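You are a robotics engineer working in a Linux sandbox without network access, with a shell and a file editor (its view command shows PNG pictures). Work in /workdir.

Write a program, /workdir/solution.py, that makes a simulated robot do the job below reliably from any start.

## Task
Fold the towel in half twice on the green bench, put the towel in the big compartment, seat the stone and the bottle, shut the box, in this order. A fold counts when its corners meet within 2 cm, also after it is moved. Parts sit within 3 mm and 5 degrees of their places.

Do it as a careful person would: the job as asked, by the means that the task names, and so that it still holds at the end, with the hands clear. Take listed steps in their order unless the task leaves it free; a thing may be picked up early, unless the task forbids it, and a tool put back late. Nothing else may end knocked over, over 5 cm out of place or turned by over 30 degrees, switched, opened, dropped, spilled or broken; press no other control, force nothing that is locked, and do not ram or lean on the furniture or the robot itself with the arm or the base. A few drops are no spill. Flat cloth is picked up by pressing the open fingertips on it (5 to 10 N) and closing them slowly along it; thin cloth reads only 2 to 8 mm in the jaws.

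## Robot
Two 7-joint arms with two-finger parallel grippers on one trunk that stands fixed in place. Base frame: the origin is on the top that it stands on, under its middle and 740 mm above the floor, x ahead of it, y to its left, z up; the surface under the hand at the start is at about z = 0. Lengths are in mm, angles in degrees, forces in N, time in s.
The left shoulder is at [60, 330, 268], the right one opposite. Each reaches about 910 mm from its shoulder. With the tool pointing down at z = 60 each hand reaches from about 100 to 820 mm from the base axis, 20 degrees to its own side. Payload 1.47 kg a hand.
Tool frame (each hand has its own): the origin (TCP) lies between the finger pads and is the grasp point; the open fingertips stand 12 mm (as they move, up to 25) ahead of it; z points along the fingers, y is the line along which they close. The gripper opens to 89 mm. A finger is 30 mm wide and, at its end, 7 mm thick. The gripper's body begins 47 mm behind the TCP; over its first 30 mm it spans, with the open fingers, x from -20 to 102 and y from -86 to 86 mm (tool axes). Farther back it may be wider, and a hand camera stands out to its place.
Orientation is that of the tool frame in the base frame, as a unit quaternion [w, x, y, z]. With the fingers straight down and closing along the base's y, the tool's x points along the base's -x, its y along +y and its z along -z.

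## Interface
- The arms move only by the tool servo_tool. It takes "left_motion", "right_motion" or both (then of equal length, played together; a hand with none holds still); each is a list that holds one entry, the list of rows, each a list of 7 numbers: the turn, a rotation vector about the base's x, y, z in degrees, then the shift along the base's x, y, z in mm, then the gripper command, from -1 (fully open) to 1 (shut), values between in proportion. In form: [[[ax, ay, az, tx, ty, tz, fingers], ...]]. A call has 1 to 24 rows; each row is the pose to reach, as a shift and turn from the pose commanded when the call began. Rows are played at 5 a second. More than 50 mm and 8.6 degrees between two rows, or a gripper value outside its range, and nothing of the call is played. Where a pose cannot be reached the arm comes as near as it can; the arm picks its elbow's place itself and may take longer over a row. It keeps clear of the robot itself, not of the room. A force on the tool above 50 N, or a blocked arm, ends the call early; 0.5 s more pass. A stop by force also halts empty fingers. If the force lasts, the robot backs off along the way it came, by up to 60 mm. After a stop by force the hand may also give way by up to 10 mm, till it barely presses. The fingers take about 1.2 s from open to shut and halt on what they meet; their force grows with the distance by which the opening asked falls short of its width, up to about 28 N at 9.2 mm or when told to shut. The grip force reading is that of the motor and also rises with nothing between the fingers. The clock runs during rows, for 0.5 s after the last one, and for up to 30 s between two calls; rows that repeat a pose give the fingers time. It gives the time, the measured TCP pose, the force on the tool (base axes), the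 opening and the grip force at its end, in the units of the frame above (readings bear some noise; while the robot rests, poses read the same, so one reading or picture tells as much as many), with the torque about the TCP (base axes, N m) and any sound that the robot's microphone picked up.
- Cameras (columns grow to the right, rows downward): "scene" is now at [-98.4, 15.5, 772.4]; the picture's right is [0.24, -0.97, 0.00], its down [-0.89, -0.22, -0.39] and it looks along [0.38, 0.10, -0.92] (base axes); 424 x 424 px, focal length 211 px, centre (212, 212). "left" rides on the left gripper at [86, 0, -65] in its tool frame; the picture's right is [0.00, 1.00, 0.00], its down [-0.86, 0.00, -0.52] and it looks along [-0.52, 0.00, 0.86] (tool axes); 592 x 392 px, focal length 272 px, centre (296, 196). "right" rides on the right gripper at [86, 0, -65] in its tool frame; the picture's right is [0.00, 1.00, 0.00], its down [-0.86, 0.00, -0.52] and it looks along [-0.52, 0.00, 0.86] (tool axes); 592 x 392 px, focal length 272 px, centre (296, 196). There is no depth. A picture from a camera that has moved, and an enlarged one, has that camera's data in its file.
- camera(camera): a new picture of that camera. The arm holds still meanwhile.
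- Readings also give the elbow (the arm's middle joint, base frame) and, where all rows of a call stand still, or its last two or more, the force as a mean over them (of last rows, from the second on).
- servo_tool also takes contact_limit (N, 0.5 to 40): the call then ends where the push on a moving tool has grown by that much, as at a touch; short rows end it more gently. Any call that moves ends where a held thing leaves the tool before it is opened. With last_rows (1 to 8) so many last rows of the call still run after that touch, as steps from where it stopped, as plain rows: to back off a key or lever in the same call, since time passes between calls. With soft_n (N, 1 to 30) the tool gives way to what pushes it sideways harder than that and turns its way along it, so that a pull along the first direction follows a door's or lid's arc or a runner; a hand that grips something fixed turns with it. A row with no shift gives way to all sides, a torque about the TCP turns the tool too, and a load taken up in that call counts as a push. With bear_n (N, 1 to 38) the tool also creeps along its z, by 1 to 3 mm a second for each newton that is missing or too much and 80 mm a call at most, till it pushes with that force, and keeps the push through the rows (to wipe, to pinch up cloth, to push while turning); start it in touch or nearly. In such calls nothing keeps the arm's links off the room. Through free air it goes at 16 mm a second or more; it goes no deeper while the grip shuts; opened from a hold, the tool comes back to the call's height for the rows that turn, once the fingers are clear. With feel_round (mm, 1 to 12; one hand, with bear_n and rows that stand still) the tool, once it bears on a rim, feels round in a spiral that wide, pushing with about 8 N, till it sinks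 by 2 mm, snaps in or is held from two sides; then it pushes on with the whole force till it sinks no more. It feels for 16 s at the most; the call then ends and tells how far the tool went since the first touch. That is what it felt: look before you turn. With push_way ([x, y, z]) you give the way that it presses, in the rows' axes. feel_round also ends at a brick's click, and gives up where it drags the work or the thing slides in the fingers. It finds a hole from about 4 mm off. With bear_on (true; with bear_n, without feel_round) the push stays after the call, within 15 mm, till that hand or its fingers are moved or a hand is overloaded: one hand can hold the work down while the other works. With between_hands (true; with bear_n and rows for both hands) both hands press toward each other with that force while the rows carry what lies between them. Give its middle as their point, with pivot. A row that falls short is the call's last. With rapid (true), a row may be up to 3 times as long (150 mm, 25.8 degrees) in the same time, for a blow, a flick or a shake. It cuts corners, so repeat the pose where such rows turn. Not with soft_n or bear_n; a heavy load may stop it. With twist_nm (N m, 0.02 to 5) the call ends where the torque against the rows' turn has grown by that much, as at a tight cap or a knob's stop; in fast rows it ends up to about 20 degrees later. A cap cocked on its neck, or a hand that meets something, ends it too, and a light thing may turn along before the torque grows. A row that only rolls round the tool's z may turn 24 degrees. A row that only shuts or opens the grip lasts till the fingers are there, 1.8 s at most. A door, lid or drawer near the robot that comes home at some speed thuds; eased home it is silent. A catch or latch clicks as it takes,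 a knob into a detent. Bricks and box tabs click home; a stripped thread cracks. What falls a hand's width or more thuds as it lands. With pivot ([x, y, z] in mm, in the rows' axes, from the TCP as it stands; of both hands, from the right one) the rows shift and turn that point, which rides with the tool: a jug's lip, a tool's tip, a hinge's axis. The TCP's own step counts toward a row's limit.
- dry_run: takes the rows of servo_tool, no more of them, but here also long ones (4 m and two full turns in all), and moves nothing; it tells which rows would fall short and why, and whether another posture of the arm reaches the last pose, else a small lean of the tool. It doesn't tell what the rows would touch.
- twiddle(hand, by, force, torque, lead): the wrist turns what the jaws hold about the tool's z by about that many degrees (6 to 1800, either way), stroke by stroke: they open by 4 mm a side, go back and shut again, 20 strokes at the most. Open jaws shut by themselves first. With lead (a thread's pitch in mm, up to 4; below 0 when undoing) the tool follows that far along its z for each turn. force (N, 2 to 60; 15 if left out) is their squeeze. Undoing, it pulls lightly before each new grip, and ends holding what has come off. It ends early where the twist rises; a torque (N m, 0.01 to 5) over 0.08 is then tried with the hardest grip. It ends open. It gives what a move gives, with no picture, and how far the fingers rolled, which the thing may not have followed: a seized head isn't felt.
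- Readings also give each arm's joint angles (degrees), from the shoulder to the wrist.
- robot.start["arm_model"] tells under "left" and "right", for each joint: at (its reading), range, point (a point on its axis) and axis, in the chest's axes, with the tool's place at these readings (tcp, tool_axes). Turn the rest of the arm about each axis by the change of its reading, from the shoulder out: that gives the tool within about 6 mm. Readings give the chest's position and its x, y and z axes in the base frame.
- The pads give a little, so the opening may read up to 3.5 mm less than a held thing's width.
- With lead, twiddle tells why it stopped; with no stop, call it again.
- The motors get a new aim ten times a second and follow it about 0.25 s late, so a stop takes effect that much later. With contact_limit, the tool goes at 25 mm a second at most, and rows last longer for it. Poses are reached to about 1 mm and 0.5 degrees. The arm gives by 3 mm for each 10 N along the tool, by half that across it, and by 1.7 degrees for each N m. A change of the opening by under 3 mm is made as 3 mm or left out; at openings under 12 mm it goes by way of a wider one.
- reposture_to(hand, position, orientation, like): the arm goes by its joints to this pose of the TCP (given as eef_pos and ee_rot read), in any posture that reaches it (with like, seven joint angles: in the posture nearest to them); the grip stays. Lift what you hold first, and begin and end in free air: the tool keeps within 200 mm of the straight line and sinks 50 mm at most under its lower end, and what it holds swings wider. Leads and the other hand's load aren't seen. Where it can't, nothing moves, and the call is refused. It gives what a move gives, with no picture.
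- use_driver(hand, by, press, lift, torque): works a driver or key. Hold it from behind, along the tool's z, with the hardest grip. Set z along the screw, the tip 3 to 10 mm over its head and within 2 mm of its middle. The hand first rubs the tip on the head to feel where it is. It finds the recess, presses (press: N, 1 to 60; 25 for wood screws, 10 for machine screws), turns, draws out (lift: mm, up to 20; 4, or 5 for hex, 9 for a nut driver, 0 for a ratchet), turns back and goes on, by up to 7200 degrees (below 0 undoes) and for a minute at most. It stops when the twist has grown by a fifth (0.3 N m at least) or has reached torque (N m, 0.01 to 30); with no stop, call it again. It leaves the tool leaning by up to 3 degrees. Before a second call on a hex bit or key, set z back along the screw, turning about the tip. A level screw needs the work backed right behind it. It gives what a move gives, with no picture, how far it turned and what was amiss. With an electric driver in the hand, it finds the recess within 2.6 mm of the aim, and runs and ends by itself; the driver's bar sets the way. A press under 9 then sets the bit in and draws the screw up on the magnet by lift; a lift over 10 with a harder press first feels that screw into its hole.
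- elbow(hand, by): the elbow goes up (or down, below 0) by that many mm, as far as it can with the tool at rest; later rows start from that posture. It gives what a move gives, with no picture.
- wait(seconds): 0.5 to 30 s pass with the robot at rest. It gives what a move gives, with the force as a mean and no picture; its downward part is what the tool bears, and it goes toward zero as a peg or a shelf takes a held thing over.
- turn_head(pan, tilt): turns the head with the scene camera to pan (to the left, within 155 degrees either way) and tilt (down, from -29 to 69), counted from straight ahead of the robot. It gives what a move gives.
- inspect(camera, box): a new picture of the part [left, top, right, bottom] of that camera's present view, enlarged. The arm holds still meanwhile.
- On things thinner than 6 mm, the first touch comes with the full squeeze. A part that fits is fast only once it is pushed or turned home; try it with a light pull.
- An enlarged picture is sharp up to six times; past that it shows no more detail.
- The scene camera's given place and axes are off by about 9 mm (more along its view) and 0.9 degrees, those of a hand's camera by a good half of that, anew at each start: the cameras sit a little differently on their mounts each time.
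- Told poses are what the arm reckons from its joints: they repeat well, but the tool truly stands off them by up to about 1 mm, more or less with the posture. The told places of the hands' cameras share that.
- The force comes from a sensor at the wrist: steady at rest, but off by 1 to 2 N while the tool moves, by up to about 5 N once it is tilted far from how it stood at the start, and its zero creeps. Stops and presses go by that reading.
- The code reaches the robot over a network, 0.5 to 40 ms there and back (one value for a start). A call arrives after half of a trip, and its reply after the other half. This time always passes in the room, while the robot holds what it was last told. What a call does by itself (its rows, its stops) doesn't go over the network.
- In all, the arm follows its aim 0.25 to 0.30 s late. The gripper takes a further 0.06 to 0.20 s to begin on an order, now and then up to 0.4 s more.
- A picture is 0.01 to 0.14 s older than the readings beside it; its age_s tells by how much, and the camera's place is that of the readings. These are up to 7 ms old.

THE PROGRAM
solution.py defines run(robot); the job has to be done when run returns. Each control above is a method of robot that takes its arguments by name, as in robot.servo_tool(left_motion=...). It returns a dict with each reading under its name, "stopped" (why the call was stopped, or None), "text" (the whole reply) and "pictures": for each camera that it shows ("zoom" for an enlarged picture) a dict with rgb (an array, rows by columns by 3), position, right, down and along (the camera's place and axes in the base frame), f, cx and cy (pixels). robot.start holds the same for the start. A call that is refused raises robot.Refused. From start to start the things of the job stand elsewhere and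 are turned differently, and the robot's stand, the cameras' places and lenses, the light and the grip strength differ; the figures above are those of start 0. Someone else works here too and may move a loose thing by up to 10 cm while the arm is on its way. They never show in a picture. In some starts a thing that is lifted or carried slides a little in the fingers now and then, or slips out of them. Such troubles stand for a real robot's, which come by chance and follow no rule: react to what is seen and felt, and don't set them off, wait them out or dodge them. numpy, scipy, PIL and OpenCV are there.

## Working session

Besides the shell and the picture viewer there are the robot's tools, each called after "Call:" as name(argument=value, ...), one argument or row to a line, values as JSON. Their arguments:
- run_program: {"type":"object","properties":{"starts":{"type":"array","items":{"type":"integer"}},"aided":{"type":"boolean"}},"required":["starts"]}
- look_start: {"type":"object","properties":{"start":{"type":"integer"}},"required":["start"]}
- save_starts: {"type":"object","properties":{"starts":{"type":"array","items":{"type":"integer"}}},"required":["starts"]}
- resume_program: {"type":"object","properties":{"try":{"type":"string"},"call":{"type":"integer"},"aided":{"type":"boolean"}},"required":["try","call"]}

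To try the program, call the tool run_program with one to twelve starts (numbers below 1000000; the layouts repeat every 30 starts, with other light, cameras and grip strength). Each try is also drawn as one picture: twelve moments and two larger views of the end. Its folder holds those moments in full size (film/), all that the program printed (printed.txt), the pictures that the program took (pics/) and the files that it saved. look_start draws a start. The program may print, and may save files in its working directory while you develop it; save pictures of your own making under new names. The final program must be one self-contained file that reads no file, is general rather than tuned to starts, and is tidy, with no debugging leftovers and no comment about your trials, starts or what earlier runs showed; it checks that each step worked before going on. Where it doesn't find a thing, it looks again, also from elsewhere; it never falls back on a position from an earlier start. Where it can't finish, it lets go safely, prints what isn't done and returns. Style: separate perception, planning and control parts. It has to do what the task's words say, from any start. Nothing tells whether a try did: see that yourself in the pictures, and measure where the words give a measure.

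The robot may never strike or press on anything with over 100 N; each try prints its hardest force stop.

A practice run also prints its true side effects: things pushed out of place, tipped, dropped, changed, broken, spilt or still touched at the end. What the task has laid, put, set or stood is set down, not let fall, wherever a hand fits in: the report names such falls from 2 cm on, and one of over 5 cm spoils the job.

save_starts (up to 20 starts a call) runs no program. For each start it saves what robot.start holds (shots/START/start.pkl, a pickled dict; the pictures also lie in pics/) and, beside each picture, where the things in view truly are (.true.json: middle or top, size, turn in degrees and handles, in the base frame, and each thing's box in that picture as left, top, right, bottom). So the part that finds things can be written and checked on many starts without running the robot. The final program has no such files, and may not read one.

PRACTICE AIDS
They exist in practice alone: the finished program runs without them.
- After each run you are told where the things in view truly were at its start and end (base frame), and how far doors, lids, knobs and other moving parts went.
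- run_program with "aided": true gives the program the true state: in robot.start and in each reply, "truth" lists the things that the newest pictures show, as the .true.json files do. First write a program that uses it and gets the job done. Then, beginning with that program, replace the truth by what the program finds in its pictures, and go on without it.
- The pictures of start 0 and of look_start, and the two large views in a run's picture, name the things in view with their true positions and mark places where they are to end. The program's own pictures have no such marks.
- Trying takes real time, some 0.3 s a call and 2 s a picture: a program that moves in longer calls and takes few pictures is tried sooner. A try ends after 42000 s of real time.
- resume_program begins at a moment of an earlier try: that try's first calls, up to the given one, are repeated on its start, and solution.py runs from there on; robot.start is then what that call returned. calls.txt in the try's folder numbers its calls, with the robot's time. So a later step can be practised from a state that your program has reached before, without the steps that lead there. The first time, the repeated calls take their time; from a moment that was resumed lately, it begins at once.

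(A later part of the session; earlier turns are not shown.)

View /workdir/dev/m.png

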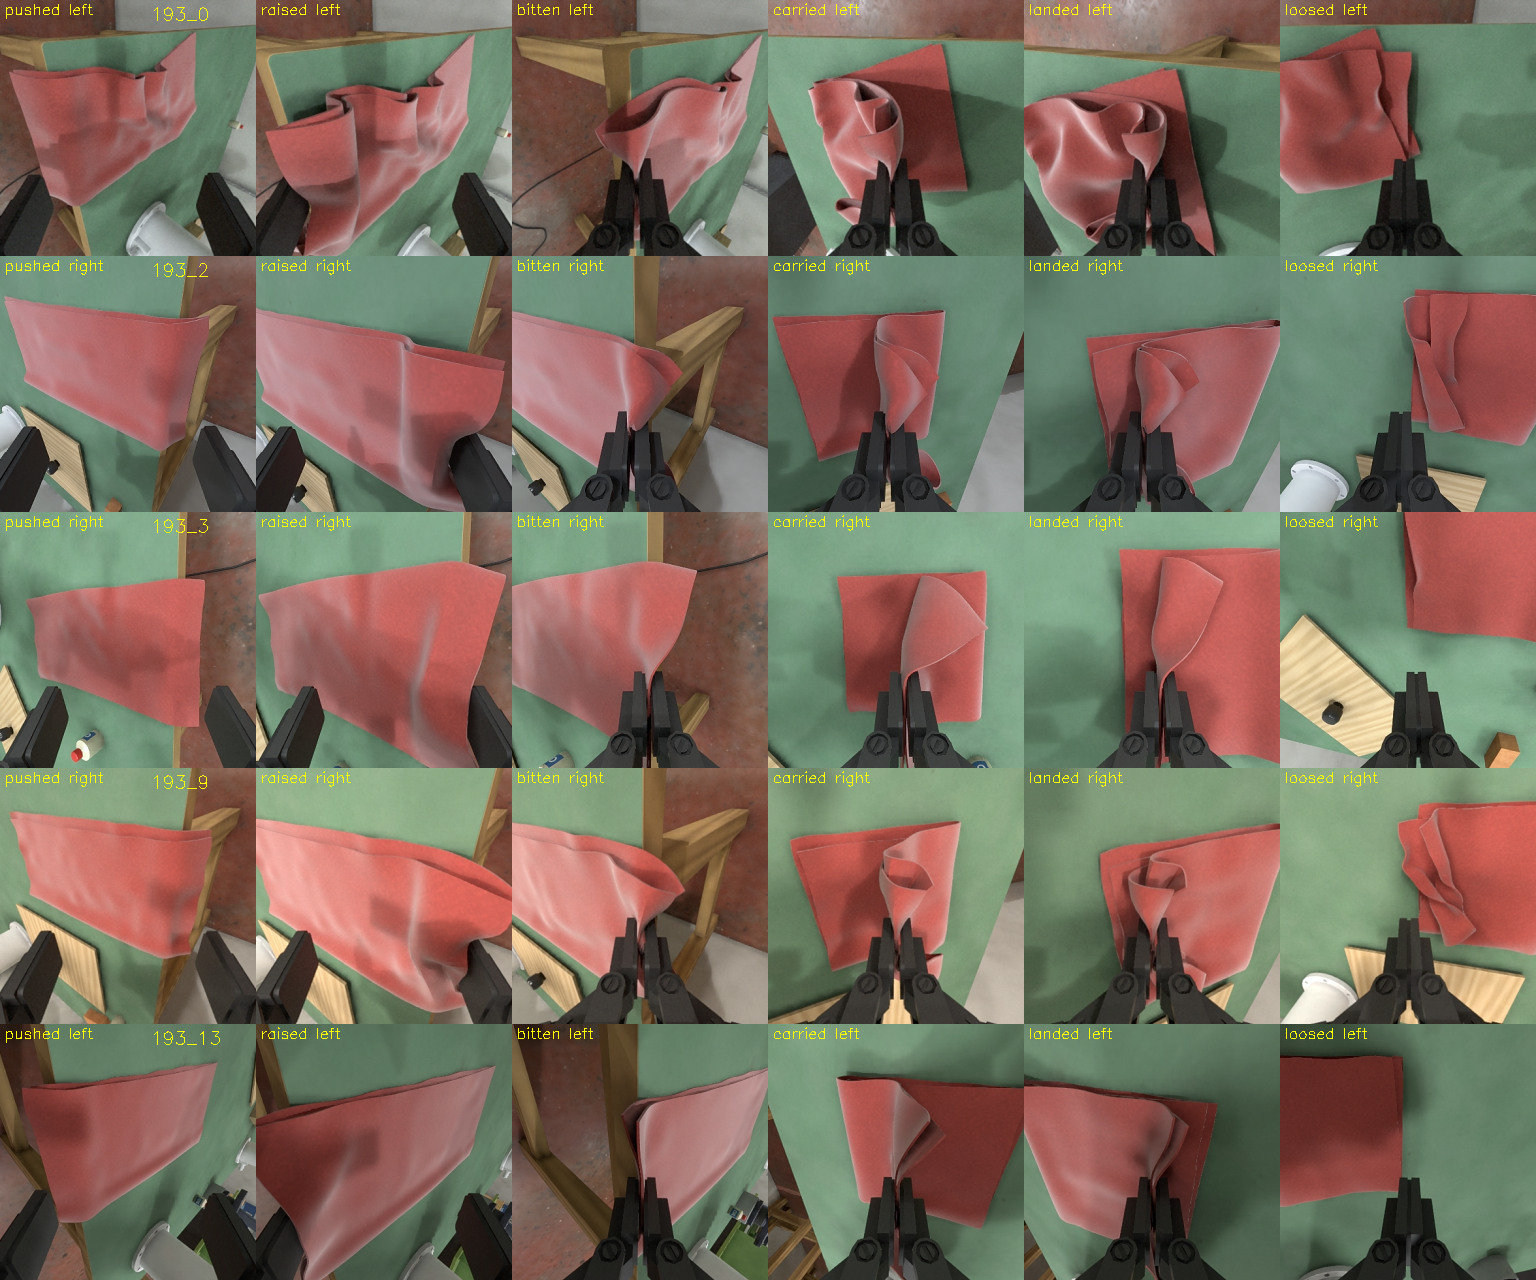

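```bash
cd /workdir && f(){ sed -E 's/TOWEL //; s/Jaw\(hand=//; s/ +/ /g; s/side=//; s/lean=//' | cut -c1-150; }; grep -E "COURSE|seen" runs/193_start0/log.txt | sed -n 4,15p | f; echo; grep -E "COURSE" runs/193_start14/log.txt | sed -n '3,8p;30,31p' | f; echo; grep -B3 -A2 -m1 "no clear way" runs/193_start13/log.txt | f;  grep -A12 -m1 "no clear way" runs/193_start3/log.txt | grep -v "no clear" | head -3 | f; python3 - <<'EOF'
import sys; sys.path.insert(0,'/workdir/dev')
from t17 import *
for r in ('193_start13','193_start3'):
    room,th=room_of(sorted(glob.glob(f'/workdir/runs/{r}/s[0-9]*.pkl'))[-1][14:])
    v=load(sorted(glob.glob(f'/workdir/runs/{r}/v[0-9]*.pkl'))[-1]); print(v.file[-8:],{h:(t.point,t.axes[:,2],upright_posture(h,t)) for h,t in v.tool.items()})
EOF
tail -4 runs/193_start13/calls.txt | cut -c1-200
```

```text
[192 280s] COURSE shift ('left', -1, 24.0),) 38.69 [[327.0, 367.0, -25.0]] [302.9 607.1 44.8]
[221 322s] seen halve top 44 [[-36,-108,1],[76,131,1],[82,130,4],[-38,-107,5]] 7 266
[221 322s] COURSE shift ('left', -1, 0.0),) 30.5 [[291.0, 599.0, -254.0]] [ 315.1 598.8 -243.2]
[246 382s] seen halve top 36 [[-52,-88,1],[73,127,1],[78,130,4],[-54,-86,5]] 7 254
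[246 382s] COURSE shift ('left', -1, 0.0),) 29.78 [[318.0, 602.0, 26.0]] [389.7 601.8 26.8]
[270 442s] seen halve top 34 [[-49,-109,1],[76,125,1],[81,128,4],[-50,-106,5]] 7 270
[270 442s] COURSE shift ('left', -1, 0.0),) 25.07 [[379.0, 600.0, -245.0]] [ 378.7 575.9 -243.2]
[293 496s] seen halve top 28 [[-62,-93,1],[65,124,1],[69,130,3],[-62,-96,5]] 8 262
[293 496s] COURSE shift ('left', -1, 0.0),) 31.29 [[384.0, 581.0, 24.0]] [336. 605.1 44.8]
[317 524s] seen halve top 32 [[-65,-75,1],[66,125,1],[70,131,3],[-66,-78,5]] 7 249
[348 576s] COURSE shift ('left', -1, 24.0),) 31.77 [[352.0, 613.0, 42.0]] [ 46.5 622.2 44.8]
[420 680s] seen flip top 34 [[143,693,9],[138,709,1],[144,710,4],[175,690,9]] 18 42

[520 916s] COURSE shift ('left', -1, 0.0),) 97.06 [[351.0, -59.0, 52.0]] [ 255.1 -130.9 -8.3]
[548 957s] COURSE shift ('left', -1, 0.0),) 91.46 [[265.0, -131.0, -0.0]] [ 241.4 -179.2 -8.3]
[577 1003s] COURSE shift ('left', -1, 0.0),) 91.08 [[245.0, -178.0, -8.0]] [ 220.6 -178.1 -8.3]
[600 1029s] COURSE shift ('left', -1, 0.0),) 91.18 [[223.0, -179.0, -9.0]] [ 247.1 -179.4 -8.3]
[628 1068s] COURSE shift ('left', -1, 0.0),) 91.71 [[238.0, -177.0, -11.0]] [ 238.3 -153.3 -8.3]
[652 1095s] COURSE shift ('left', -1, 0.0),) 90.32 [[236.0, -154.0, -10.0]] [ 236.5 -177.5 -8.3]
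[1219 1862s] COURSE shift ('left', -1, 0.0),) 91.21 [[247.0, -181.0, -9.0]] [ 247.2 -156.9 -8.3]
[1242 1889s] COURSE shift ('left', -1, 0.0),) 89.95 [[246.0, -159.0, -9.0]] [ 245.8 -183.3 -8.3]

[352 534s] tips top 18 [[9,2,7],[-1,1,1],[3,0,3],[1,2,4]] 4 12
[355 539s] FEEL 0.87 4.1
[357 541s] felt top 18 [[9,1,7],[-1,1,1],[3,1,3],[1,2,4]] 4 12
[360 545s] TROUBLE no clear way for the left arm
[360 545s] TROUBLE no clear way for the left arm
[360 545s] TROUBLE no clear way for the left arm
[608 942s] TEXT right hand out of reach, row 1 (row 1: joint 6, 7 at its end (1 is at the shoulder); short by 7.0 mm and 0.0 degrees) [ 55.3 -30.7 -0.
[609 943s] TEXT right hand out of reach, row 1 (row 1: joint 6, 7 at its end (1 is at the shoulder); short by 20.0 mm and 1.0 degrees) [ 55.3 -30.7 -0
[610 944s] TEXT right hand out of reach, row 1 (row 1: joint 6, 7 at its end (1 is at the shoulder); short by 31.0 mm and 2.0 degrees) [ 55.3 -30.7 -0
v348.pkl {'left': (array([360., 222., 119.]), array([ 0., -0., -1.]), array([-14., -22.,  -0., 159., -18.,  41.,  -2.])), 'right': (array([ 244., -592.,  261.]), array([-0.,  0., -1.]), array([-55., -31.,  -0., 140.,  -0.,  71.,   0.]))}
v586.pkl {'left': (array([244., 592., 260.]), array([-0.,  0., -1.]), array([ 55., -31.,   0., 140.,   0.,  71.,  -0.])), 'right': (array([ 433., -536.,  119.]), array([-0.,  0., -1.]), array([-33.,   6.,  -0., 128.,  12.,  54., -45.]))}
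402 597.0 s servo_tool
403 598.1 s servo_tool
404 599.2 s servo_tool
405 600.2 s servo_tool
```

```bash
cd /workdir && grep -m1 "joint 6, 7" runs/193_start3/log.txt | cut -c130-; grep -B8 -m1 "no clear way" runs/193_start3/log.txt | cut -c1-100 | grep -v FEEL; sed -n '/^def follow/,/^def joint_slack/p' src/e_arm.py; cat > /tmp/j.py <<'EOF'
def run(robot):
    print([robot.start[h+'_joint angles'] for h in ('left','right')], robot.start['left_eef_pos'])
EOF
cp /tmp/j.py solution.py; grep -n "SCOOP\|pushed\|landed\|loosed" runs/193_start13/log.txt | cut -c1-150
```

```text
ees) [ 55.3 -30.7  -0.5 140.1  -0.1  70.7  -0.1] [ -55.7   73.1   88.3   65.7  110.3  -94.5 -175.6]
[578 896s] TOWEL landed top 54 [[7,-5,7],[0,0,1],[23,-1,15],[20,-7,40]] 19 44
[586 909s] TOWEL loosed top 26 [[7,-5,3],[0,0,1],[19,1,6],[-12,-6,1]] 13 32
[590 916s] TOWEL tips top 26 [[20,-4,3],[14,0,1],[32,1,6],[1,-5,1]] 13 32
[603 935s] TOWEL felt top 26 [[20,-4,3],[14,0,1],[30,0,6],[0,-5,1]] 11 31
[606 939s] TROUBLE no clear way for the right arm
def follow(hand, joints, poses):
    """The postures that the arm goes through along rows: it moves its joints as little as it can."""
    joints, postures = np.array(joints, float), []
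    for pose in poses:
        for _ in range(3):
            origins, frames, tool = arm_chain(hand, joints)
            axes = np.array([frames[index][:, 2 - index % 2] for index in range(7)])
            jacobian = np.vstack([np.cross(axes, tool.point - origins).T / 1000, axes.T])
            error = np.r_[(pose.point - tool.point) / 1000, np.radians(turn_vector(pose.axes @ tool.axes.T))]
            step = jacobian.T @ np.linalg.solve(jacobian @ jacobian.T + 1e-5 * np.eye(6), error)
            joints = joints + np.degrees(step.clip(-0.3, 0.3))
        reached = norm(arm_chain(hand, joints)[2].point - pose.point) < 3.0
        postures.append(joints if reached else joints * np.nan)
    return np.array(postures)


def joint_slack(joints):
24:[308 466s] SCOOP flip -1 Jaw(hand='left', side=1, lean=0.0) [[370.  492.7 -88.8   8.   45. ]] [[375.1 246.8 -88.8  12.  -25. ]] [ 0.  -1.9  0.1] 4.
25:[328 497s] TOWEL pushed top 9 [[16,-2,-8],[313,0,1],[309,0,3],[11,-2,-8]] 5 302
28:[340 516s] TOWEL landed top 32 [[15,3,20],[0,0,1],[4,-1,3],[8,5,23]] 8 24
29:[348 527s] TOWEL loosed top 18 [[10,1,7],[0,0,1],[4,-1,3],[2,1,4]] 4 12
```

Call:
resume_program(
  try="193_start13",
  call=360,
)

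```text
start 13: the program ran to its end; ended at 545 s after 0 calls; force stops 0; side effects: none; picture: runs/194_start13/film.png
truly, at the start (base frame, mm): towel middle [204.0, -130.0, 17.0], its own corners [[186.0, -134.0, 1.0], [167.0, -165.0, 19.0], [150.0, -185.0, 16.0], [255.0, -27.0, 1.0]], 26% lying open; green bench top [280.0, -114.0, 0.0], turned -89.0 degrees; big compartment top [269.0, -403.0, 6.0], turned -25.0 degrees; cleaning kit box middle [282.0, -375.0, 31.0], turned -25.0 degrees; oilstone middle [319.0, 101.0, 13.0], turned -16.0 degrees; dropper bottle middle [62.0, 117.0, 23.0], turned 156.0 degrees; kit box lid middle [274.0, 273.0, 20.0], turned -79.0 degrees
truly, at the end (base frame, mm): towel middle [360.0, 281.0, 4.0], its own corners [[435.0, 217.0, 7.0], [435.0, 207.0, 1.0], [435.0, 211.0, 3.0], [434.0, 209.0, 4.0]], 26% lying open; green bench top [280.0, -114.0, 0.0], turned -89.0 degrees; big compartment top [269.0, -403.0, 6.0], turned -25.0 degrees; cleaning kit box middle [282.0, -375.0, 31.0], turned -25.0 degrees; oilstone middle [514.0, -613.0, 13.0], turned 164.0 degrees; dropper bottle middle [62.0, 117.0, 23.0], turned 156.0 degrees; kit box lid middle [463.0, -165.0, 20.0], turned 42.0 degrees
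[[-92.5, 41.1, 107.2, 140.8, -34.6, 53.7, 40.9], [-54.9, -30.5, 0.1, 139.7, 0.1, 71.0, 0.2]] [436.4, 221.1, 159.3]
```

```bash
cd /workdir; ls; wc -l src/*; ls runs | tail -20
```

```text
dev
pics
runs
shots
solution.py
src
src_v1
src_v2
src_v3
src_v4
src_v5
src_v6
src_v7
src_v8
src_v9
start0
   258 src/a_head.py
   105 src/b_view.py
   308 src/c_edges.py
   200 src/d_towel.py
   142 src/e_arm.py
    99 src/f_route.py
   142 src/g_parts.py
   750 src/g_strokes.py
   405 src/h_control.py
   191 src/i_parts.py
   123 src/i_unfurl.py
   368 src/j_folder.py
    34 src/k_job.py
  3125 total
192_start12
192_start15
192_start18
192_start2
192_start3
192_start4
192_start5
192_start6
192_start8
193_start0
193_start1
193_start13
193_start14
193_start18
193_start2
193_start3
193_start5
193_start6
193_start9
194_start13
```

```bash
cd /workdir; cat src/g_strokes.py | head -520
```

```text
# ======================================================================================
# Planning: handling the towel
#
# Every step with the towel is a stroke. A pinch takes it up by a hem near a corner. In the
# air the other hand takes that corner by its faces, and the first one runs down the hem to
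# the next corner. Held so, the towel is halved at a station on the bench. For the second
# fold, the flip, one end is slid out over the bench's edge, scooped up there by its faces and
# laid on the other end. The stow scoops up all four layers in the same way and takes them to
# the box. A spread draws the towel out when no corner lies free or a fold is spoilt; a shift
# slides it under pressed fingertips. The frame of a bite faces the way the jaws close, into
# the cloth. The frame of a folded towel lies at its tips and faces from the hem that is to be
# scooped into the cloth; a berth is such a frame at the bench's edge. A jaw's state is its
# frame, then its height and its tilt.
# ======================================================================================

BITE_DEPTH, CORNER_ROOM = 15.0, 70.0
OVERHANG, SCOOP_DEPTH = 32.0, 26.0
PINCH_ROOM, PINCH_INSET, FLAP_LENGTH, CORNER_DEPTH = 50.0, 3.0, 30.0, 20.0
HALF_SIDE, HOLDER_GRIP = TOWEL_SIDE / 2, (16.0, 19.5)
SIGHTING = 4  # the point on the way of a halving from which the hands look at the corners on the bench
BERTH = {"stone": 50.0, "bottle": 80.0, "lid": 12.0}
TILTS = (0.0, 20.0, -20.0, 40.0, -40.0)
HOLDER_LEAN, RUNNER_LEAN, BANK, FLAP_SLANT = 50.0, 10.0, 40.0, 23.0


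@dataclass(frozen=True)
class Jaw:
    """A hand at the towel with its camera to the left (side 1) or right (-1), and its wrist leaning to the other side.

    Its height is that of the lower corner of its fingertips.
    """
    hand: str
    side: int
    lean: float = 0.0

    @property
    def reversed(self):
        """The same hand, for frames that face the other way."""
        return replace(self, side=-self.side)

    def pose(self, state, opening=3.0):
        upright = tool_axes(state[..., 2] - 90 * self.side, 0.0, self.side * state[..., 4])
        axes, raised = upright @ turn(1, self.lean), 15 * np.sin(np.radians(self.lean))
        return Pose(at_height(state[..., :2], state[..., 3]) - raised * upright[..., 2] - tip_length(opening) * axes[..., 2], axes)


@dataclass(frozen=True)
class Rub:
    """How the fingertips go from a `first` to a `last` opening while they press on the cloth.

    The jaw goes ahead by the part `drift` of that change, and its rear finger stands lower by `heel`.
    """
    first: float
    last: float
    drift: float
    heel: float
    force: float

    @property
    def openings(self):
        return np.r_[[self.first] * 3, np.linspace(self.first, self.last, 11), self.last]

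    def state(self, frames, opening, height=4.0):
        tilt = np.degrees(np.arctan2(self.heel, max(opening + 7, 15)))
        return np.array([(*frame, height, tilt) for frame in placed(frames, self.drift * abs(opening - self.first))])


RUBS = {"spread": Rub(42.0, 0.0, 0.2, 1.2, 8.0), "pinch": Rub(42.0, 0.0, 0.2, 0.3, 8.0), "shift": Rub(80.0, 80.0, 0.0, 0.0, 6.0)}
PAT = Rub(0.0, 0.0, 0.0, -3.2, 3.0)


@dataclass(frozen=True)
class Stroke:
    """`kind` is "pinch", "halve", "flip", "stow", "spread" or "shift".

    The jaws hold at `offsets` to the left of the station, or for a pinch to the left of the hem.
    """
    kind: str
    offsets: tuple
    width: float
    length: float = TOWEL_SIDE

    @property
    def side(self):
        return 1 if sum(self.offsets) >= 0 else -1

    @property
    def scooped(self):
        return self.kind in ("flip", "stow")

    @property
    def opening(self):
        return FULL_OPENING if self.scooped else RUBS[self.kind].first

    @property
    def way(self):
        """(along, height) of the jaws at the station."""
        if self.kind == "spread":
            return (self.length, 400.0), (self.length - 215.0, 115.0), (0.0, 7.0)
        if self.kind == "halve":
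            return (-60.0, 380.0), (-60.0, 298.0), (75.0, 245.0), (225.0, 115.0), (160.0, 120.0), (100.0, 98.0), (45.0, 45.0), (15.0, 8.0)
        if self.kind == "flip":
            angles = np.linspace(0, np.pi, 17)[1:]
            return tuple(zip(SCOOP_DEPTH + (self.length - 2 * SCOOP_DEPTH - 2) * (1 - np.cos(angles)) / 2, 12 + 96 * np.sin(angles) ** 1.3))
        return (165.0, 196.0), (162.0, 128.0), (115.0, 104.0), (70.0, 68.0), (38.0, 34.0), (28.0, 16.0)

    @property
    def lifts(self):
        """(along, aside, height) by which a bite is lifted for the towel to hang."""
        if self.kind == "pinch":
            return (20.0, 30.0 * self.side, 130.0), (50.0, 70.0 * self.side, 250.0), (60.0, 80.0 * self.side, 400.0)
        return (20.0, 0.0, 160.0), (45.0, 0.0, 300.0)

    @property
    def release(self):
        """How wide the jaws open to let go, how far they go back meanwhile, and how far in all before they rise."""
        return {"flip": (30.0, 12.0, -24.0), "stow": (22.0, 3.0, 24.0), "halve": (14.0, 0.0, 22.0), "spread": (58.0, 29.0, 29.0)}[self.kind]

    @property
    def sheet(self):
        """The part of the bench that the cloth sweeps in the station's frame, or that a folded towel covers in its own."""
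        if self.scooped:
            return Rect(np.array([self.length, self.side * self.width]) / 2, 0.0, (self.length, self.width))
        first, last = (-25.0, self.length - 10) if self.kind == "spread" else (-25.0, 185.0)
        return Rect(np.array([(first + last) / 2, 0.0]), 0.0, (last - first, self.width))

    @property
    def stances(self):
        leans = (0.0, 24.0) if self.scooped or self.kind == "shift" else (0.0,)
        return [(Jaw(hand, side, lean),) for lean in leans for hand in HANDS for side in (1, -1)]

    @property
    def tilts(self):
        """A scooping jaw's tilts at the bench's edge and at the end of its flip or its lift, the best first."""
        return [(first, last) for last in ((-25.0, 0.0) if self.kind == "flip" else (0.0, 30.0)) for first in (45.0, 35.0)]

    def scoop_keys(self, first, last):
        """(along, height, tilt) from a berth, from where the jaw has shut to the end of the flip or the lift."""
        keys = [(SCOOP_DEPTH, 8.0), *(self.way if self.kind == "flip" else ((35.0, 60.0), (75.0, 130.0), (120.0, 215.0)))]
        return [(*key, np.interp(part, (0.1, 0.8), (first, last))) for key, part in zip(keys, np.linspace(0, 1, len(keys)))]

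    def frames(self, stations, along):
        return [placed(stations, along, offset) for offset in self.offsets]

    def state(self, station, along, height, tilt=0.0):
        return np.array([(*frame, height, tilt) for frame in self.frames(station, along)])

    def middle(self, station):
        """Where the middle of the towel comes to lie."""
        return placed(station, *self.sheet.centre + (self.length / 4 * (self.kind == "flip"), 0.0))[:2]

    def handle(self, frames):
        """Where a folded towel that lies at these frames is pressed to slide it."""
        return placed(frames, max(self.sheet.centre[0], OVERHANG + 56.0), self.sheet.centre[1])

    def tips(self, station):
        """Frames at which the towel's free corners come to lie, facing into the cloth."""
        if self.kind == "halve":
            return [placed(station, 0.0, end * HALF_SIDE, -45 * end) for end in (1, -1)]
        return [placed(station, self.length, 0.0, 135 * self.side) if self.kind == "flip" else placed(station, 0.0, 0.0, 45 * self.side)]

    def next_holds(self, frames):
        """The holds that the towel may offer once this stroke has laid it at these stations."""
        if self.kind == "halve":
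            return [Hold(FLIPS[end], [placed(frames, 0.0, end * HALF_SIDE, -90 * end)]) for end in FLIPS]
        if self.kind == "flip":
            return stowing_holds(*self.tips(frames))
        return pinching_holds(placed(frames, self.length - 30, 0.0, 180.0))


@dataclass
class Hold:
    """The frames of the bites for a stroke, or that of the folded towel for a scoop, and a cost for how little it promises."""
    stroke: Stroke
    bites: list
    cost: float = 0.0

    def moved(self, origin, goals):
        return replace(self, bites=[moved(bite, origin, goals) for bite in self.bites])


HALVE, SPREAD = Stroke("halve", (126.0, -126.0), TOWEL_SIDE), Stroke("spread", (0.0,), HALF_SIDE, 325.0)
SHIFT = Stroke("shift", (0.0,), TOWEL_SIDE)
FLIPS = {side: Stroke("flip", (side * 60.0,), HALF_SIDE) for side in (1, -1)}
STOWS = {side: Stroke("stow", (side * 48.0,), HALF_SIDE, HALF_SIDE) for side in (1, -1)}


@dataclass
class Meeting:
    """The hands in the air: the `holder` takes a corner and holds it at `top`, the `runner` runs down the hem.

    The runner offers the corner with the pinched hem on top, so that it stands out from the fingertips as a flap,
    and banked, so that the rest of the hem falls clear of it. The flap is on the far side if `flap` is 1, else
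    on the robot's; `roll` is the turn of the wrist that brings the hem on top, `swing` that of both hands about the vertical.
    """
    top: np.ndarray
    runner: str
    flap: int
    roll: float
    swing: float

    @classmethod
    def after(cls, pinch, jaw, top, swing):
        return cls(np.array(top), jaw.hand, -pinch.side * SIDES[jaw.hand], -180.0 * (pinch.side == jaw.side), swing)

    @property
    def holder(self):
        return other(self.runner)

    def pose(self, hand, out, down, lean, roll=0.0, swing=0.0):
        """A hand with its fingertips out to its own side and down from the top, and its wrist leaning to that side."""
        bearing = 90 * SIDES[hand] + swing
        axes = tool_axes(bearing, lean) @ turn(2, SIDES[hand] * roll)
        return Pose(self.top + at_height(out * direction(bearing), -down) - tip_length(3.0) * axes[:, 2], axes)

    def offering(self, out, lean=85.0):
        return self.pose(self.runner, out, 20.0, lean, self.roll + self.flap * BANK, self.swing)

    def taking(self, away):
        """The holder with its pads on the corner of the flap, or `away` from it."""
        axes = self.offering(0.0).axes @ turn(2, self.roll) @ turn(0, 180 + SIDES[self.runner] * self.flap * FLAP_SLANT)
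        return Pose(self.top - 20 * UP - (FLAP_LENGTH - CORNER_DEPTH + away + tip_length(3.0)) * axes[:, 2], axes)

    def holding(self, swing=0.0):
        """The holder with the hem towards the runner. The cloth curls to the flap's side, which `swing` makes up for."""
        return self.pose(self.holder, 0.0, 0.0, 20.0, swing=-self.flap * SIDES[self.runner] * swing)

    def running(self, out, down):
        return self.pose(self.runner, out, down, np.interp(down, (25.0, 90.0), (90.0, 80.0)))

    def margin(self, room):
        poses = {self.runner: (self.offering(0.0, 25.0), self.offering(0.0), self.offering(90.0), self.running(130.0, 30.0), self.running(70.0, 260.0)),
                 self.holder: (self.taking(90.0), self.taking(0.0), self.holding())}
        postures = {hand: np.array([upright_posture(hand, pose) for pose in poses[hand]]) for hand in HANDS}
        return np.min([(room_gap(hand, joints, room.walls), 3 * joint_slack(joints), reach_slack(joints)) for hand in HANDS for joints in postures[hand]])

    def hangs(self):
        """The stances, states and postures in which the hands can hold the hem level once they have both of its corners."""
        for hands, facing in ((HANDS, 0.0), (HANDS[::-1], 180.0)):
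            stance = tuple(Jaw(hand, side, HOLDER_LEAN if hand == self.holder else RUNNER_LEAN) for hand, side in zip(hands, (-1, 1)))
            state = HALVE.state(np.r_[self.top[:2], facing], 0.0, 400.0)
            starts = {self.holder: self.holding(), self.runner: self.running(30.0, 270.0)}
            joints = {jaw.hand: follow(jaw.hand, upright_posture(jaw.hand, starts[jaw.hand]), straight(starts[jaw.hand], jaw.pose(own)))[-1]
                      for jaw, own in zip(stance, state)}
            if min(map(joint_slack, joints.values())) > 8:
                yield stance, state, joints


def pinching_holds(tip, spread=90.0):
    """The holds on the two hems of a corner. The frame `tip` faces between them; `spread` is the angle that they make."""
    return [Hold(Stroke("pinch", (way * PINCH_INSET,), 0.0), [placed(placed(tip, 0.0, 0.0, -way * spread / 2), PINCH_ROOM, way * PINCH_INSET)])
            for way in (1, -1)]


def stowing_holds(tips):
    """The holds on both hems of the twice folded towel; `tips` faces from its four tips along its diagonal."""
    return [Hold(STOWS[side], [placed(tips, 0.0, 0.0, -45 * side)]) for side in STOWS]


def scooping_state(shut, opening, back=0.0, down=0.0):
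    """The state of an open jaw whose rear fingertip is that far back and down from where it is in the state `shut`."""
    ahead, up = opening / 2 * direction(shut[0, 4])
    return np.c_[placed(shut, ahead - back), shut[:, 3:] + (up - down, 0.0)]


def plucking_holds(towel, cost=0.0):
    """Holds on the top layer alone, by which the towel falls open however it is folded."""
    points = [point for point in towel.prism.lattice(36) if towel.depth_inside(point) > 25] or [towel.prism.centre]
    return [Hold(SPREAD, [np.r_[point, facing]], cost) for point in points for facing in range(0, 360, 45)]


def unfolding_holds(towel):
    """The holds that take a rumpled towel up by a corner, or else lay a corner free. A stroke costs about 40."""
    def bite(index):
        return placed(np.r_[towel.at(index), towel.inward(index)], BITE_DEPTH)

    def hem(index):
        """How likely the outline is an edge of the cloth's own there."""
        return towel.thinness(bite(index)) * (0.3 + 0.7 * towel.free.take(index, mode="wrap"))

    holds = [Hold(SPREAD, [bite(index)], 130 - 25 * hem(index)) for index in range(0, len(towel.outline), 30)]
    holds += plucking_holds(towel, 160.0)
    for corner in towel.corners:
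        tip = np.sqrt(corner.merit) * towel.thinness(placed(corner.frame, 26.0))
        for hold in pinching_holds(corner.frame, corner.spread):
            way = hold.stroke.side
            flat = hem(corner.index + 35 * way) * np.sqrt(hem(corner.index + 60 * way)) * min(towel.smooth_run(corner.index, way) / 75, 1.0)
            holds.append(replace(hold, cost=170 * (1 - np.sqrt(tip * flat))))
            holds.append(Hold(SPREAD, [bite(corner.index + int(way * CORNER_ROOM))], 130 - 15 * (tip + hem(corner.index + int(way * CORNER_ROOM)))))
    return holds


def folded_holds(towel, stroke, station):
    """The next holds on a towel that a stroke has folded at a station; none if its outline is not that of the fold."""
    middle = np.r_[towel.prism.centre, station[2] + wrap(towel.prism.yaw - station[2], 90.0)]
    size = np.ptp(np.percentile(towel.seen_from(middle), (8, 92), axis=0), axis=0)
    excess = size - (HALF_SIDE, stroke.width)
    note("folded?", excess, towel.area / size.prod())
    if (excess > 22).any() or (excess < -22).any() or not 0.9 < towel.area / size.prod() < 1.06:
        return []
    if stroke.kind == "flip":
        return stowing_holds(towel.square_corner(towel.aligned(placed(middle, size[0] / 2, -stroke.side * size[1] / 2, 135 * stroke.side))))
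    tips = {end: towel.square_corner(placed(middle, -size[0] / 2, end * size[1] / 2, -45 * end))[:2] for end in FLIPS}
    return [Hold(FLIPS[end], [np.r_[tips[end], heading(tips[-end] - tips[end])]]) for end in FLIPS]


def arm_margin(hand, joints, room, opening):
    """How far a working arm is from its limits and from the room."""
    tool = arm_chain(hand, joints)[2]
    prisms = [prism for prism in (*room.prisms.values(), *FEET[:2], *FEET[4:]) if (tool.point[..., 2] < prism.height + 100).any()]
    points = gripper_points(opening)
    from_shoulder = (norm(arm_spheres(hand, joints) - SHOULDER[other(hand)]) - SPHERE_RADII).min(-1)
    return np.min([3 * (joint_slack(joints) - 3), reach_slack(joints) - 3, room_gap(hand, joints, room.walls) - 13,
                   3 * things_gap(tool, points, prisms), things_gap(tool, points, FEET[2:4]) - 21,
                   np.nan_to_num(from_shoulder - 148), 2 * np.nan_to_num(80 - np.abs(joints[..., 4]))], axis=0)


def pair_margin(joints):
    """How far the working arms are from each other, or the one from the resting other."""
    gap = arms_gap({**{hand: resting_posture(hand) for hand in HANDS}, **joints})
    return 5 * (gap - 4) if len(joints) == 2 else 2 * (gap - 33)


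def poise(stance, frames, height, tilts, room, opening=3.0):
    """Tilts each jaw at its frames so as to give its arm most room. Returns the states, the margins and the windings.

    A winding counts the full turns by which a wrist differs from its jaw's facing; it cannot change on the way.
    """
    frames = np.array(frames)
    states = np.concatenate([frames, np.broadcast_to([height, 0.0], frames.shape[:2] + (2,))], -1)
    joints, margins = np.full(frames.shape[:2] + (7,), np.nan), np.full(frames.shape[:2], -99.0)
    for (index, jaw), tilt in itertools.product(enumerate(stance), tilts):
        tight = np.flatnonzero((margins[index] < 25) & (margins[:index] > 0).all(0))
        trial = upright_posture(jaw.hand, jaw.pose(np.c_[states[index, tight, :4], np.full(len(tight), tilt)], opening))
        tight, trial = tight[np.isfinite(trial[:, 0])], trial[np.isfinite(trial[:, 0])]
        margin = arm_margin(jaw.hand, trial, room, opening)
        better = margin > margins[index, tight] + 4
        states[index, tight[better], 4] = tilt
        joints[index, tight[better]], margins[index, tight[better]] = trial[better], margin[better]
    margin = np.minimum(margins.min(0), pair_margin({jaw.hand: postures for jaw, postures in zip(stance, joints)}))
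    return states, margin, windings(stance, states, joints)


def windings(stance, states, joints):
    turns = [(posture[..., 0] - posture[..., 6] - state[..., 2] + 90 * jaw.side + 180) / 360
             for jaw, state, posture in zip(stance, states, joints)]
    return np.nan_to_num(np.round(turns)).astype(int)


def tightness(margin):
    """The cost of working with so little room."""
    return np.where(margin > 0, 100 / (np.clip(margin, 0, 40) + 4), np.inf)


def glide(states, step):
    """Closely spaced states of the jaws through the given ones; two jaws turn about their middle."""
    rows = []
    for start, goal in zip(states, states[1:]):
        turned = (goal - start)[:, 2].mean()
        middles = start[:, :2].mean(0), goal[:, :2].mean(0)
        spokes = start[:, :2] - middles[0], (goal[:, :2] - middles[1]) @ turn(2, turned)[:2, :2]
        length = norm((goal - start)[:, [0, 1, 3]].mean(0)) + abs(np.radians(turned)) * norm(spokes).max() + norm(spokes[1] - spokes[0]).max()
        for part in np.linspace(0, 1, int(max(length / step, norm((goal - start)[:, [2, 4]]).max() / 7)) + 2)[1:]:
            state = start + (goal - start) * part
            state[:, :2] = state[:, :2].mean(0) + (spokes[0] + (spokes[1] - spokes[0]) * part) @ turn(2, -turned * part)[:2, :2]
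            rows.append(state)
    return np.array(rows)


def way_margin(stance, joints, states, room, opening=3.0):
    """The least margin of the arms as they follow the jaws through these states."""
    if np.isnan(list(joints.values())).any():
        return -99.0
    rows = glide(states, 45.0)
    postures = {jaw.hand: follow(jaw.hand, joints[jaw.hand], jaw.pose(rows[:, index], opening)) for index, jaw in enumerate(stance)}
    return min([pair_margin(postures).min()] + [arm_margin(hand, postures[hand], room, opening).min() for hand in postures])


def postures_at(stance, state):
    return {jaw.hand: upright_posture(jaw.hand, jaw.pose(own)) for jaw, own in zip(stance, state)}


@dataclass
class Course:
    """A planned stroke: the jaws' states from the bite till they hang at the station, and from there till they let go.

    A pinch ends at a `meeting` of the hands and a shift may end at a berth; the course `sequel` goes on from there.
    """
    stroke: Stroke
    stance: tuple
    station: np.ndarray
    carry: list
    lay: list
    cost: float
    meeting: Meeting = None
    sequel: "Course" = None

    def sweeps(self, towel, points):
        """How far points lie from the part of the bench that the towel and the jaws pass over."""
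        def jaw_at(state, opening):
            return self.stance[0].pose(state[0], opening).outward(gripper_points(opening))[:36, :2]

        sheet, ring = [placed(self.station, *corner)[:2] for corner in self.stroke.sheet.corners()], direction(np.arange(0, 360, 45))
        spots = [jaw_at(self.carry[0], 56.0)]
        if self.stroke.kind == "flip":
            spots += [sheet, jaw_at(self.lay[-1], FULL_OPENING), self.stroke.tips(self.station)[0][:2] + 50 * ring]
        elif self.stroke.kind == "stow":
            spots.append(self.carry[2][0, :2] + 90 * ring)
        elif self.stroke is SHIFT:
            frames = np.r_[self.carry[0], glide(self.carry + self.lay, 40.0)[:, 0]][:, :3]
            spots += [moved(at_height(point, 0.0), frames[0], frames)[:, :2] for point in towel.outline[::20]]
        elif self.stroke is SPREAD:
            spots += [towel.outline, self.carry[-2][0, :2] + 45 * ring, sheet]
        else:
            spots = [*spots, towel.outline, self.meeting.top[:2] + 40 * ring] if self.meeting else [sheet]
        hull = cv2.convexHull(np.concatenate(spots).astype(np.float32))[:, 0]
        normals = -left_of(unit(np.roll(hull, -1, 0) - hull))
        gaps = (points @ normals.T - (hull * normals).sum(1)).max(-1)
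        return np.minimum(gaps, self.sequel.sweeps(towel, points)) if self.sequel else gaps

    @property
    def ends_at_berth(self):
        return self.stroke is SHIFT and self.sequel is not None

    @property
    def brink(self):
        """The frame on the bench's edge at which a scoop is made."""
        return placed(self.carry[0][0], OVERHANG - SCOOP_DEPTH)

    def fitted_to(self, brink):
        """This shift and the scoop after it, for a bench whose edge turns out to lie at the frame `brink`."""
        def fitted(states):
            return [np.r_[moved(state[0], scoop.brink, brink), state[0, 3:]][None] for state in states]

        scoop = self.sequel
        sequel = replace(scoop, carry=fitted(scoop.carry[:3]) + scoop.carry[3:])
        if scoop.stroke.kind == "flip":
            sequel = replace(scoop, station=moved(scoop.station, scoop.brink, brink), carry=fitted(scoop.carry), lay=fitted(scoop.lay))
        return replace(self, station=moved(self.station, scoop.brink, brink), lay=fitted(self.lay), sequel=sequel)


def spanned(state, span):
    """The state of two jaws with them that far apart."""
    middle = state[:, :2].mean(0)
    return np.c_[middle + unit(state[:, :2] - middle) * span / 2, state[:, 2:]]


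def halving_states(course, station, grips):
    """The jaws' states on the way of a halving, for fingertips that hold at (depth, inset) from their corners."""
    states = []
    for key, planned, slope in zip(HALVE.way, [course.carry[-1], *course.lay], (90, 90, 100, 135, 95, 55, 25, 0)):
        keys = [key + (depth - 12.0) * direction(-slope) for depth, _ in grips]
        states.append(np.array([(*placed(station, along, side * (HALF_SIDE - inset)), height, own[4])
                                for (along, height), (_, inset), side, own in zip(keys, grips, (1, -1), planned)]))
    return states


def compartment_of(box):
    return replace(COMPARTMENT, centre=box.pose.outward(at_height(COMPARTMENT.centre, 0.0))[:2], yaw=box.yaw)


class StrokePlanner:
    """Finds for a hold the hands and the station from which the later strokes can be made too."""

    SHIFTING, IN_THE_WAY = 16.0, {"stone": 5.0, "bottle": 5.0, "lid": 8.0}
    RUNS, HANDLE_TURNS = np.arange(0.0, 441.0, 40.0), (90.0, 0.0, 45.0, -45.0)

    def __init__(self, room, box, edges):
        room = room.without("towel", *SEATS)
        self.box, self.compartment, self.room = box.prism, compartment_of(box), room.with_open_box()
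        self.grid = Grid(room.bench.centre, np.ptp(room.bench.corners(), axis=0) / 2 + 60, 8.0)
        self.clearance = room.clearance(self.grid.points)
        self.edges = edges[self._lane(edges, np.arange(30, 211, 30)).min(0) > 0]
        self.frames, self.stations, self.meetings, self.berths = {}, {}, {}, {}

    def _lane(self, edges, depths):
        """The room beside a folded towel that lies these depths in from the edges."""
        return np.array([np.min([self.grid.read(self.clearance, placed(edges, depth, aside), -99.0) for aside in (-78, -26, 26, 78)], axis=0)
                         for depth in depths])

    @cached_property
    def pushing(self):
        """For each of the runs and each edge: the cost of sliding a folded towel that far straight out to it."""
        handles = np.concatenate([placed(self.edges, 56.0 + run) for run in self.RUNS])
        costs = [self._passing(stance, [(handles + [0, 0, turned], 0.0, 0.0, SHIFT.opening)]).reshape(len(self.RUNS), -1)
                 for stance, turned in itertools.product(SHIFT.stances, self.HANDLE_TURNS[:2])]
        return np.maximum.accumulate(costs, 1).min(0) + tightness(2 * np.minimum.accumulate(self._lane(self.edges, 40.0 + self.RUNS)))

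    def _berths(self, stroke):
        """The berths for a scooped stroke, the (stance, tilts) pairs that may make it, and for each pair its cost at each berth."""
        if stroke not in self.berths:
            berths, pairs = placed(self.edges, -OVERHANG, -stroke.sheet.centre[1]), list(itertools.product(stroke.stances, stroke.tilts))
            costs = np.array([self._scooping(stroke, berths, *pair) for pair in pairs])
            costs += tightness(5 * self._lane(self.edges, np.arange(40.0, stroke.length, 30.0)).min(0))
            if stroke.kind == "flip":
                costs += np.min([self._costs(hold) for hold in stroke.next_holds(berths)], axis=0).clip(max=200.0) / 4
            self.berths[stroke] = berths, pairs, costs - costs.min(initial=999.0)
        return self.berths[stroke]

    def _scooping(self, stroke, berths, stance, tilts):
        """What it costs a stance to scoop the towel up at these berths and to lay it down."""
        keys = [(12.0, 60.0, tilts[0], FULL_OPENING), (56.0, 0.0, tilts[0], FULL_OPENING), (SCOOP_DEPTH, 95.0, tilts[0], 3.0)]
        keys += [(*key, 3.0) for key in stroke.scoop_keys(*tilts)[::4 if stroke.kind == "flip" else 3]]
        if stroke.kind == "flip":
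            keys.append((stroke.length, 60.0, tilts[1], 30.0))
            laying = self.feeling(stance[0].reversed, placed(berths, stroke.length, 0.0, 180.0), -stroke.side)
        else:
            laying = self._workable(stroke, stance)[1].min(initial=np.inf)
        return self._passing(stance, [(*stroke.frames(berths, along), *rest) for along, *rest in keys]) + laying + stroke.tilts.index(tilts)

    def feeling(self, jaw, frames, side):
        """What it costs a jaw to feel the tips of a twice folded towel that lies to that side of these frames."""
        keys = [(placed(frames, along, aside * side), height, -12.0, 3.0) for along, aside, height in ((12, 4, 12), (12, -25, 85))]
        return self._passing((replace(jaw, lean=0.0),), keys) / 2

    def _meeting(self, pinch, jaw):
        """Where the hands meet after a pinch: with room for the arms, and over a clear part of the bench."""
        if (pinch, jaw) not in self.meetings:
```

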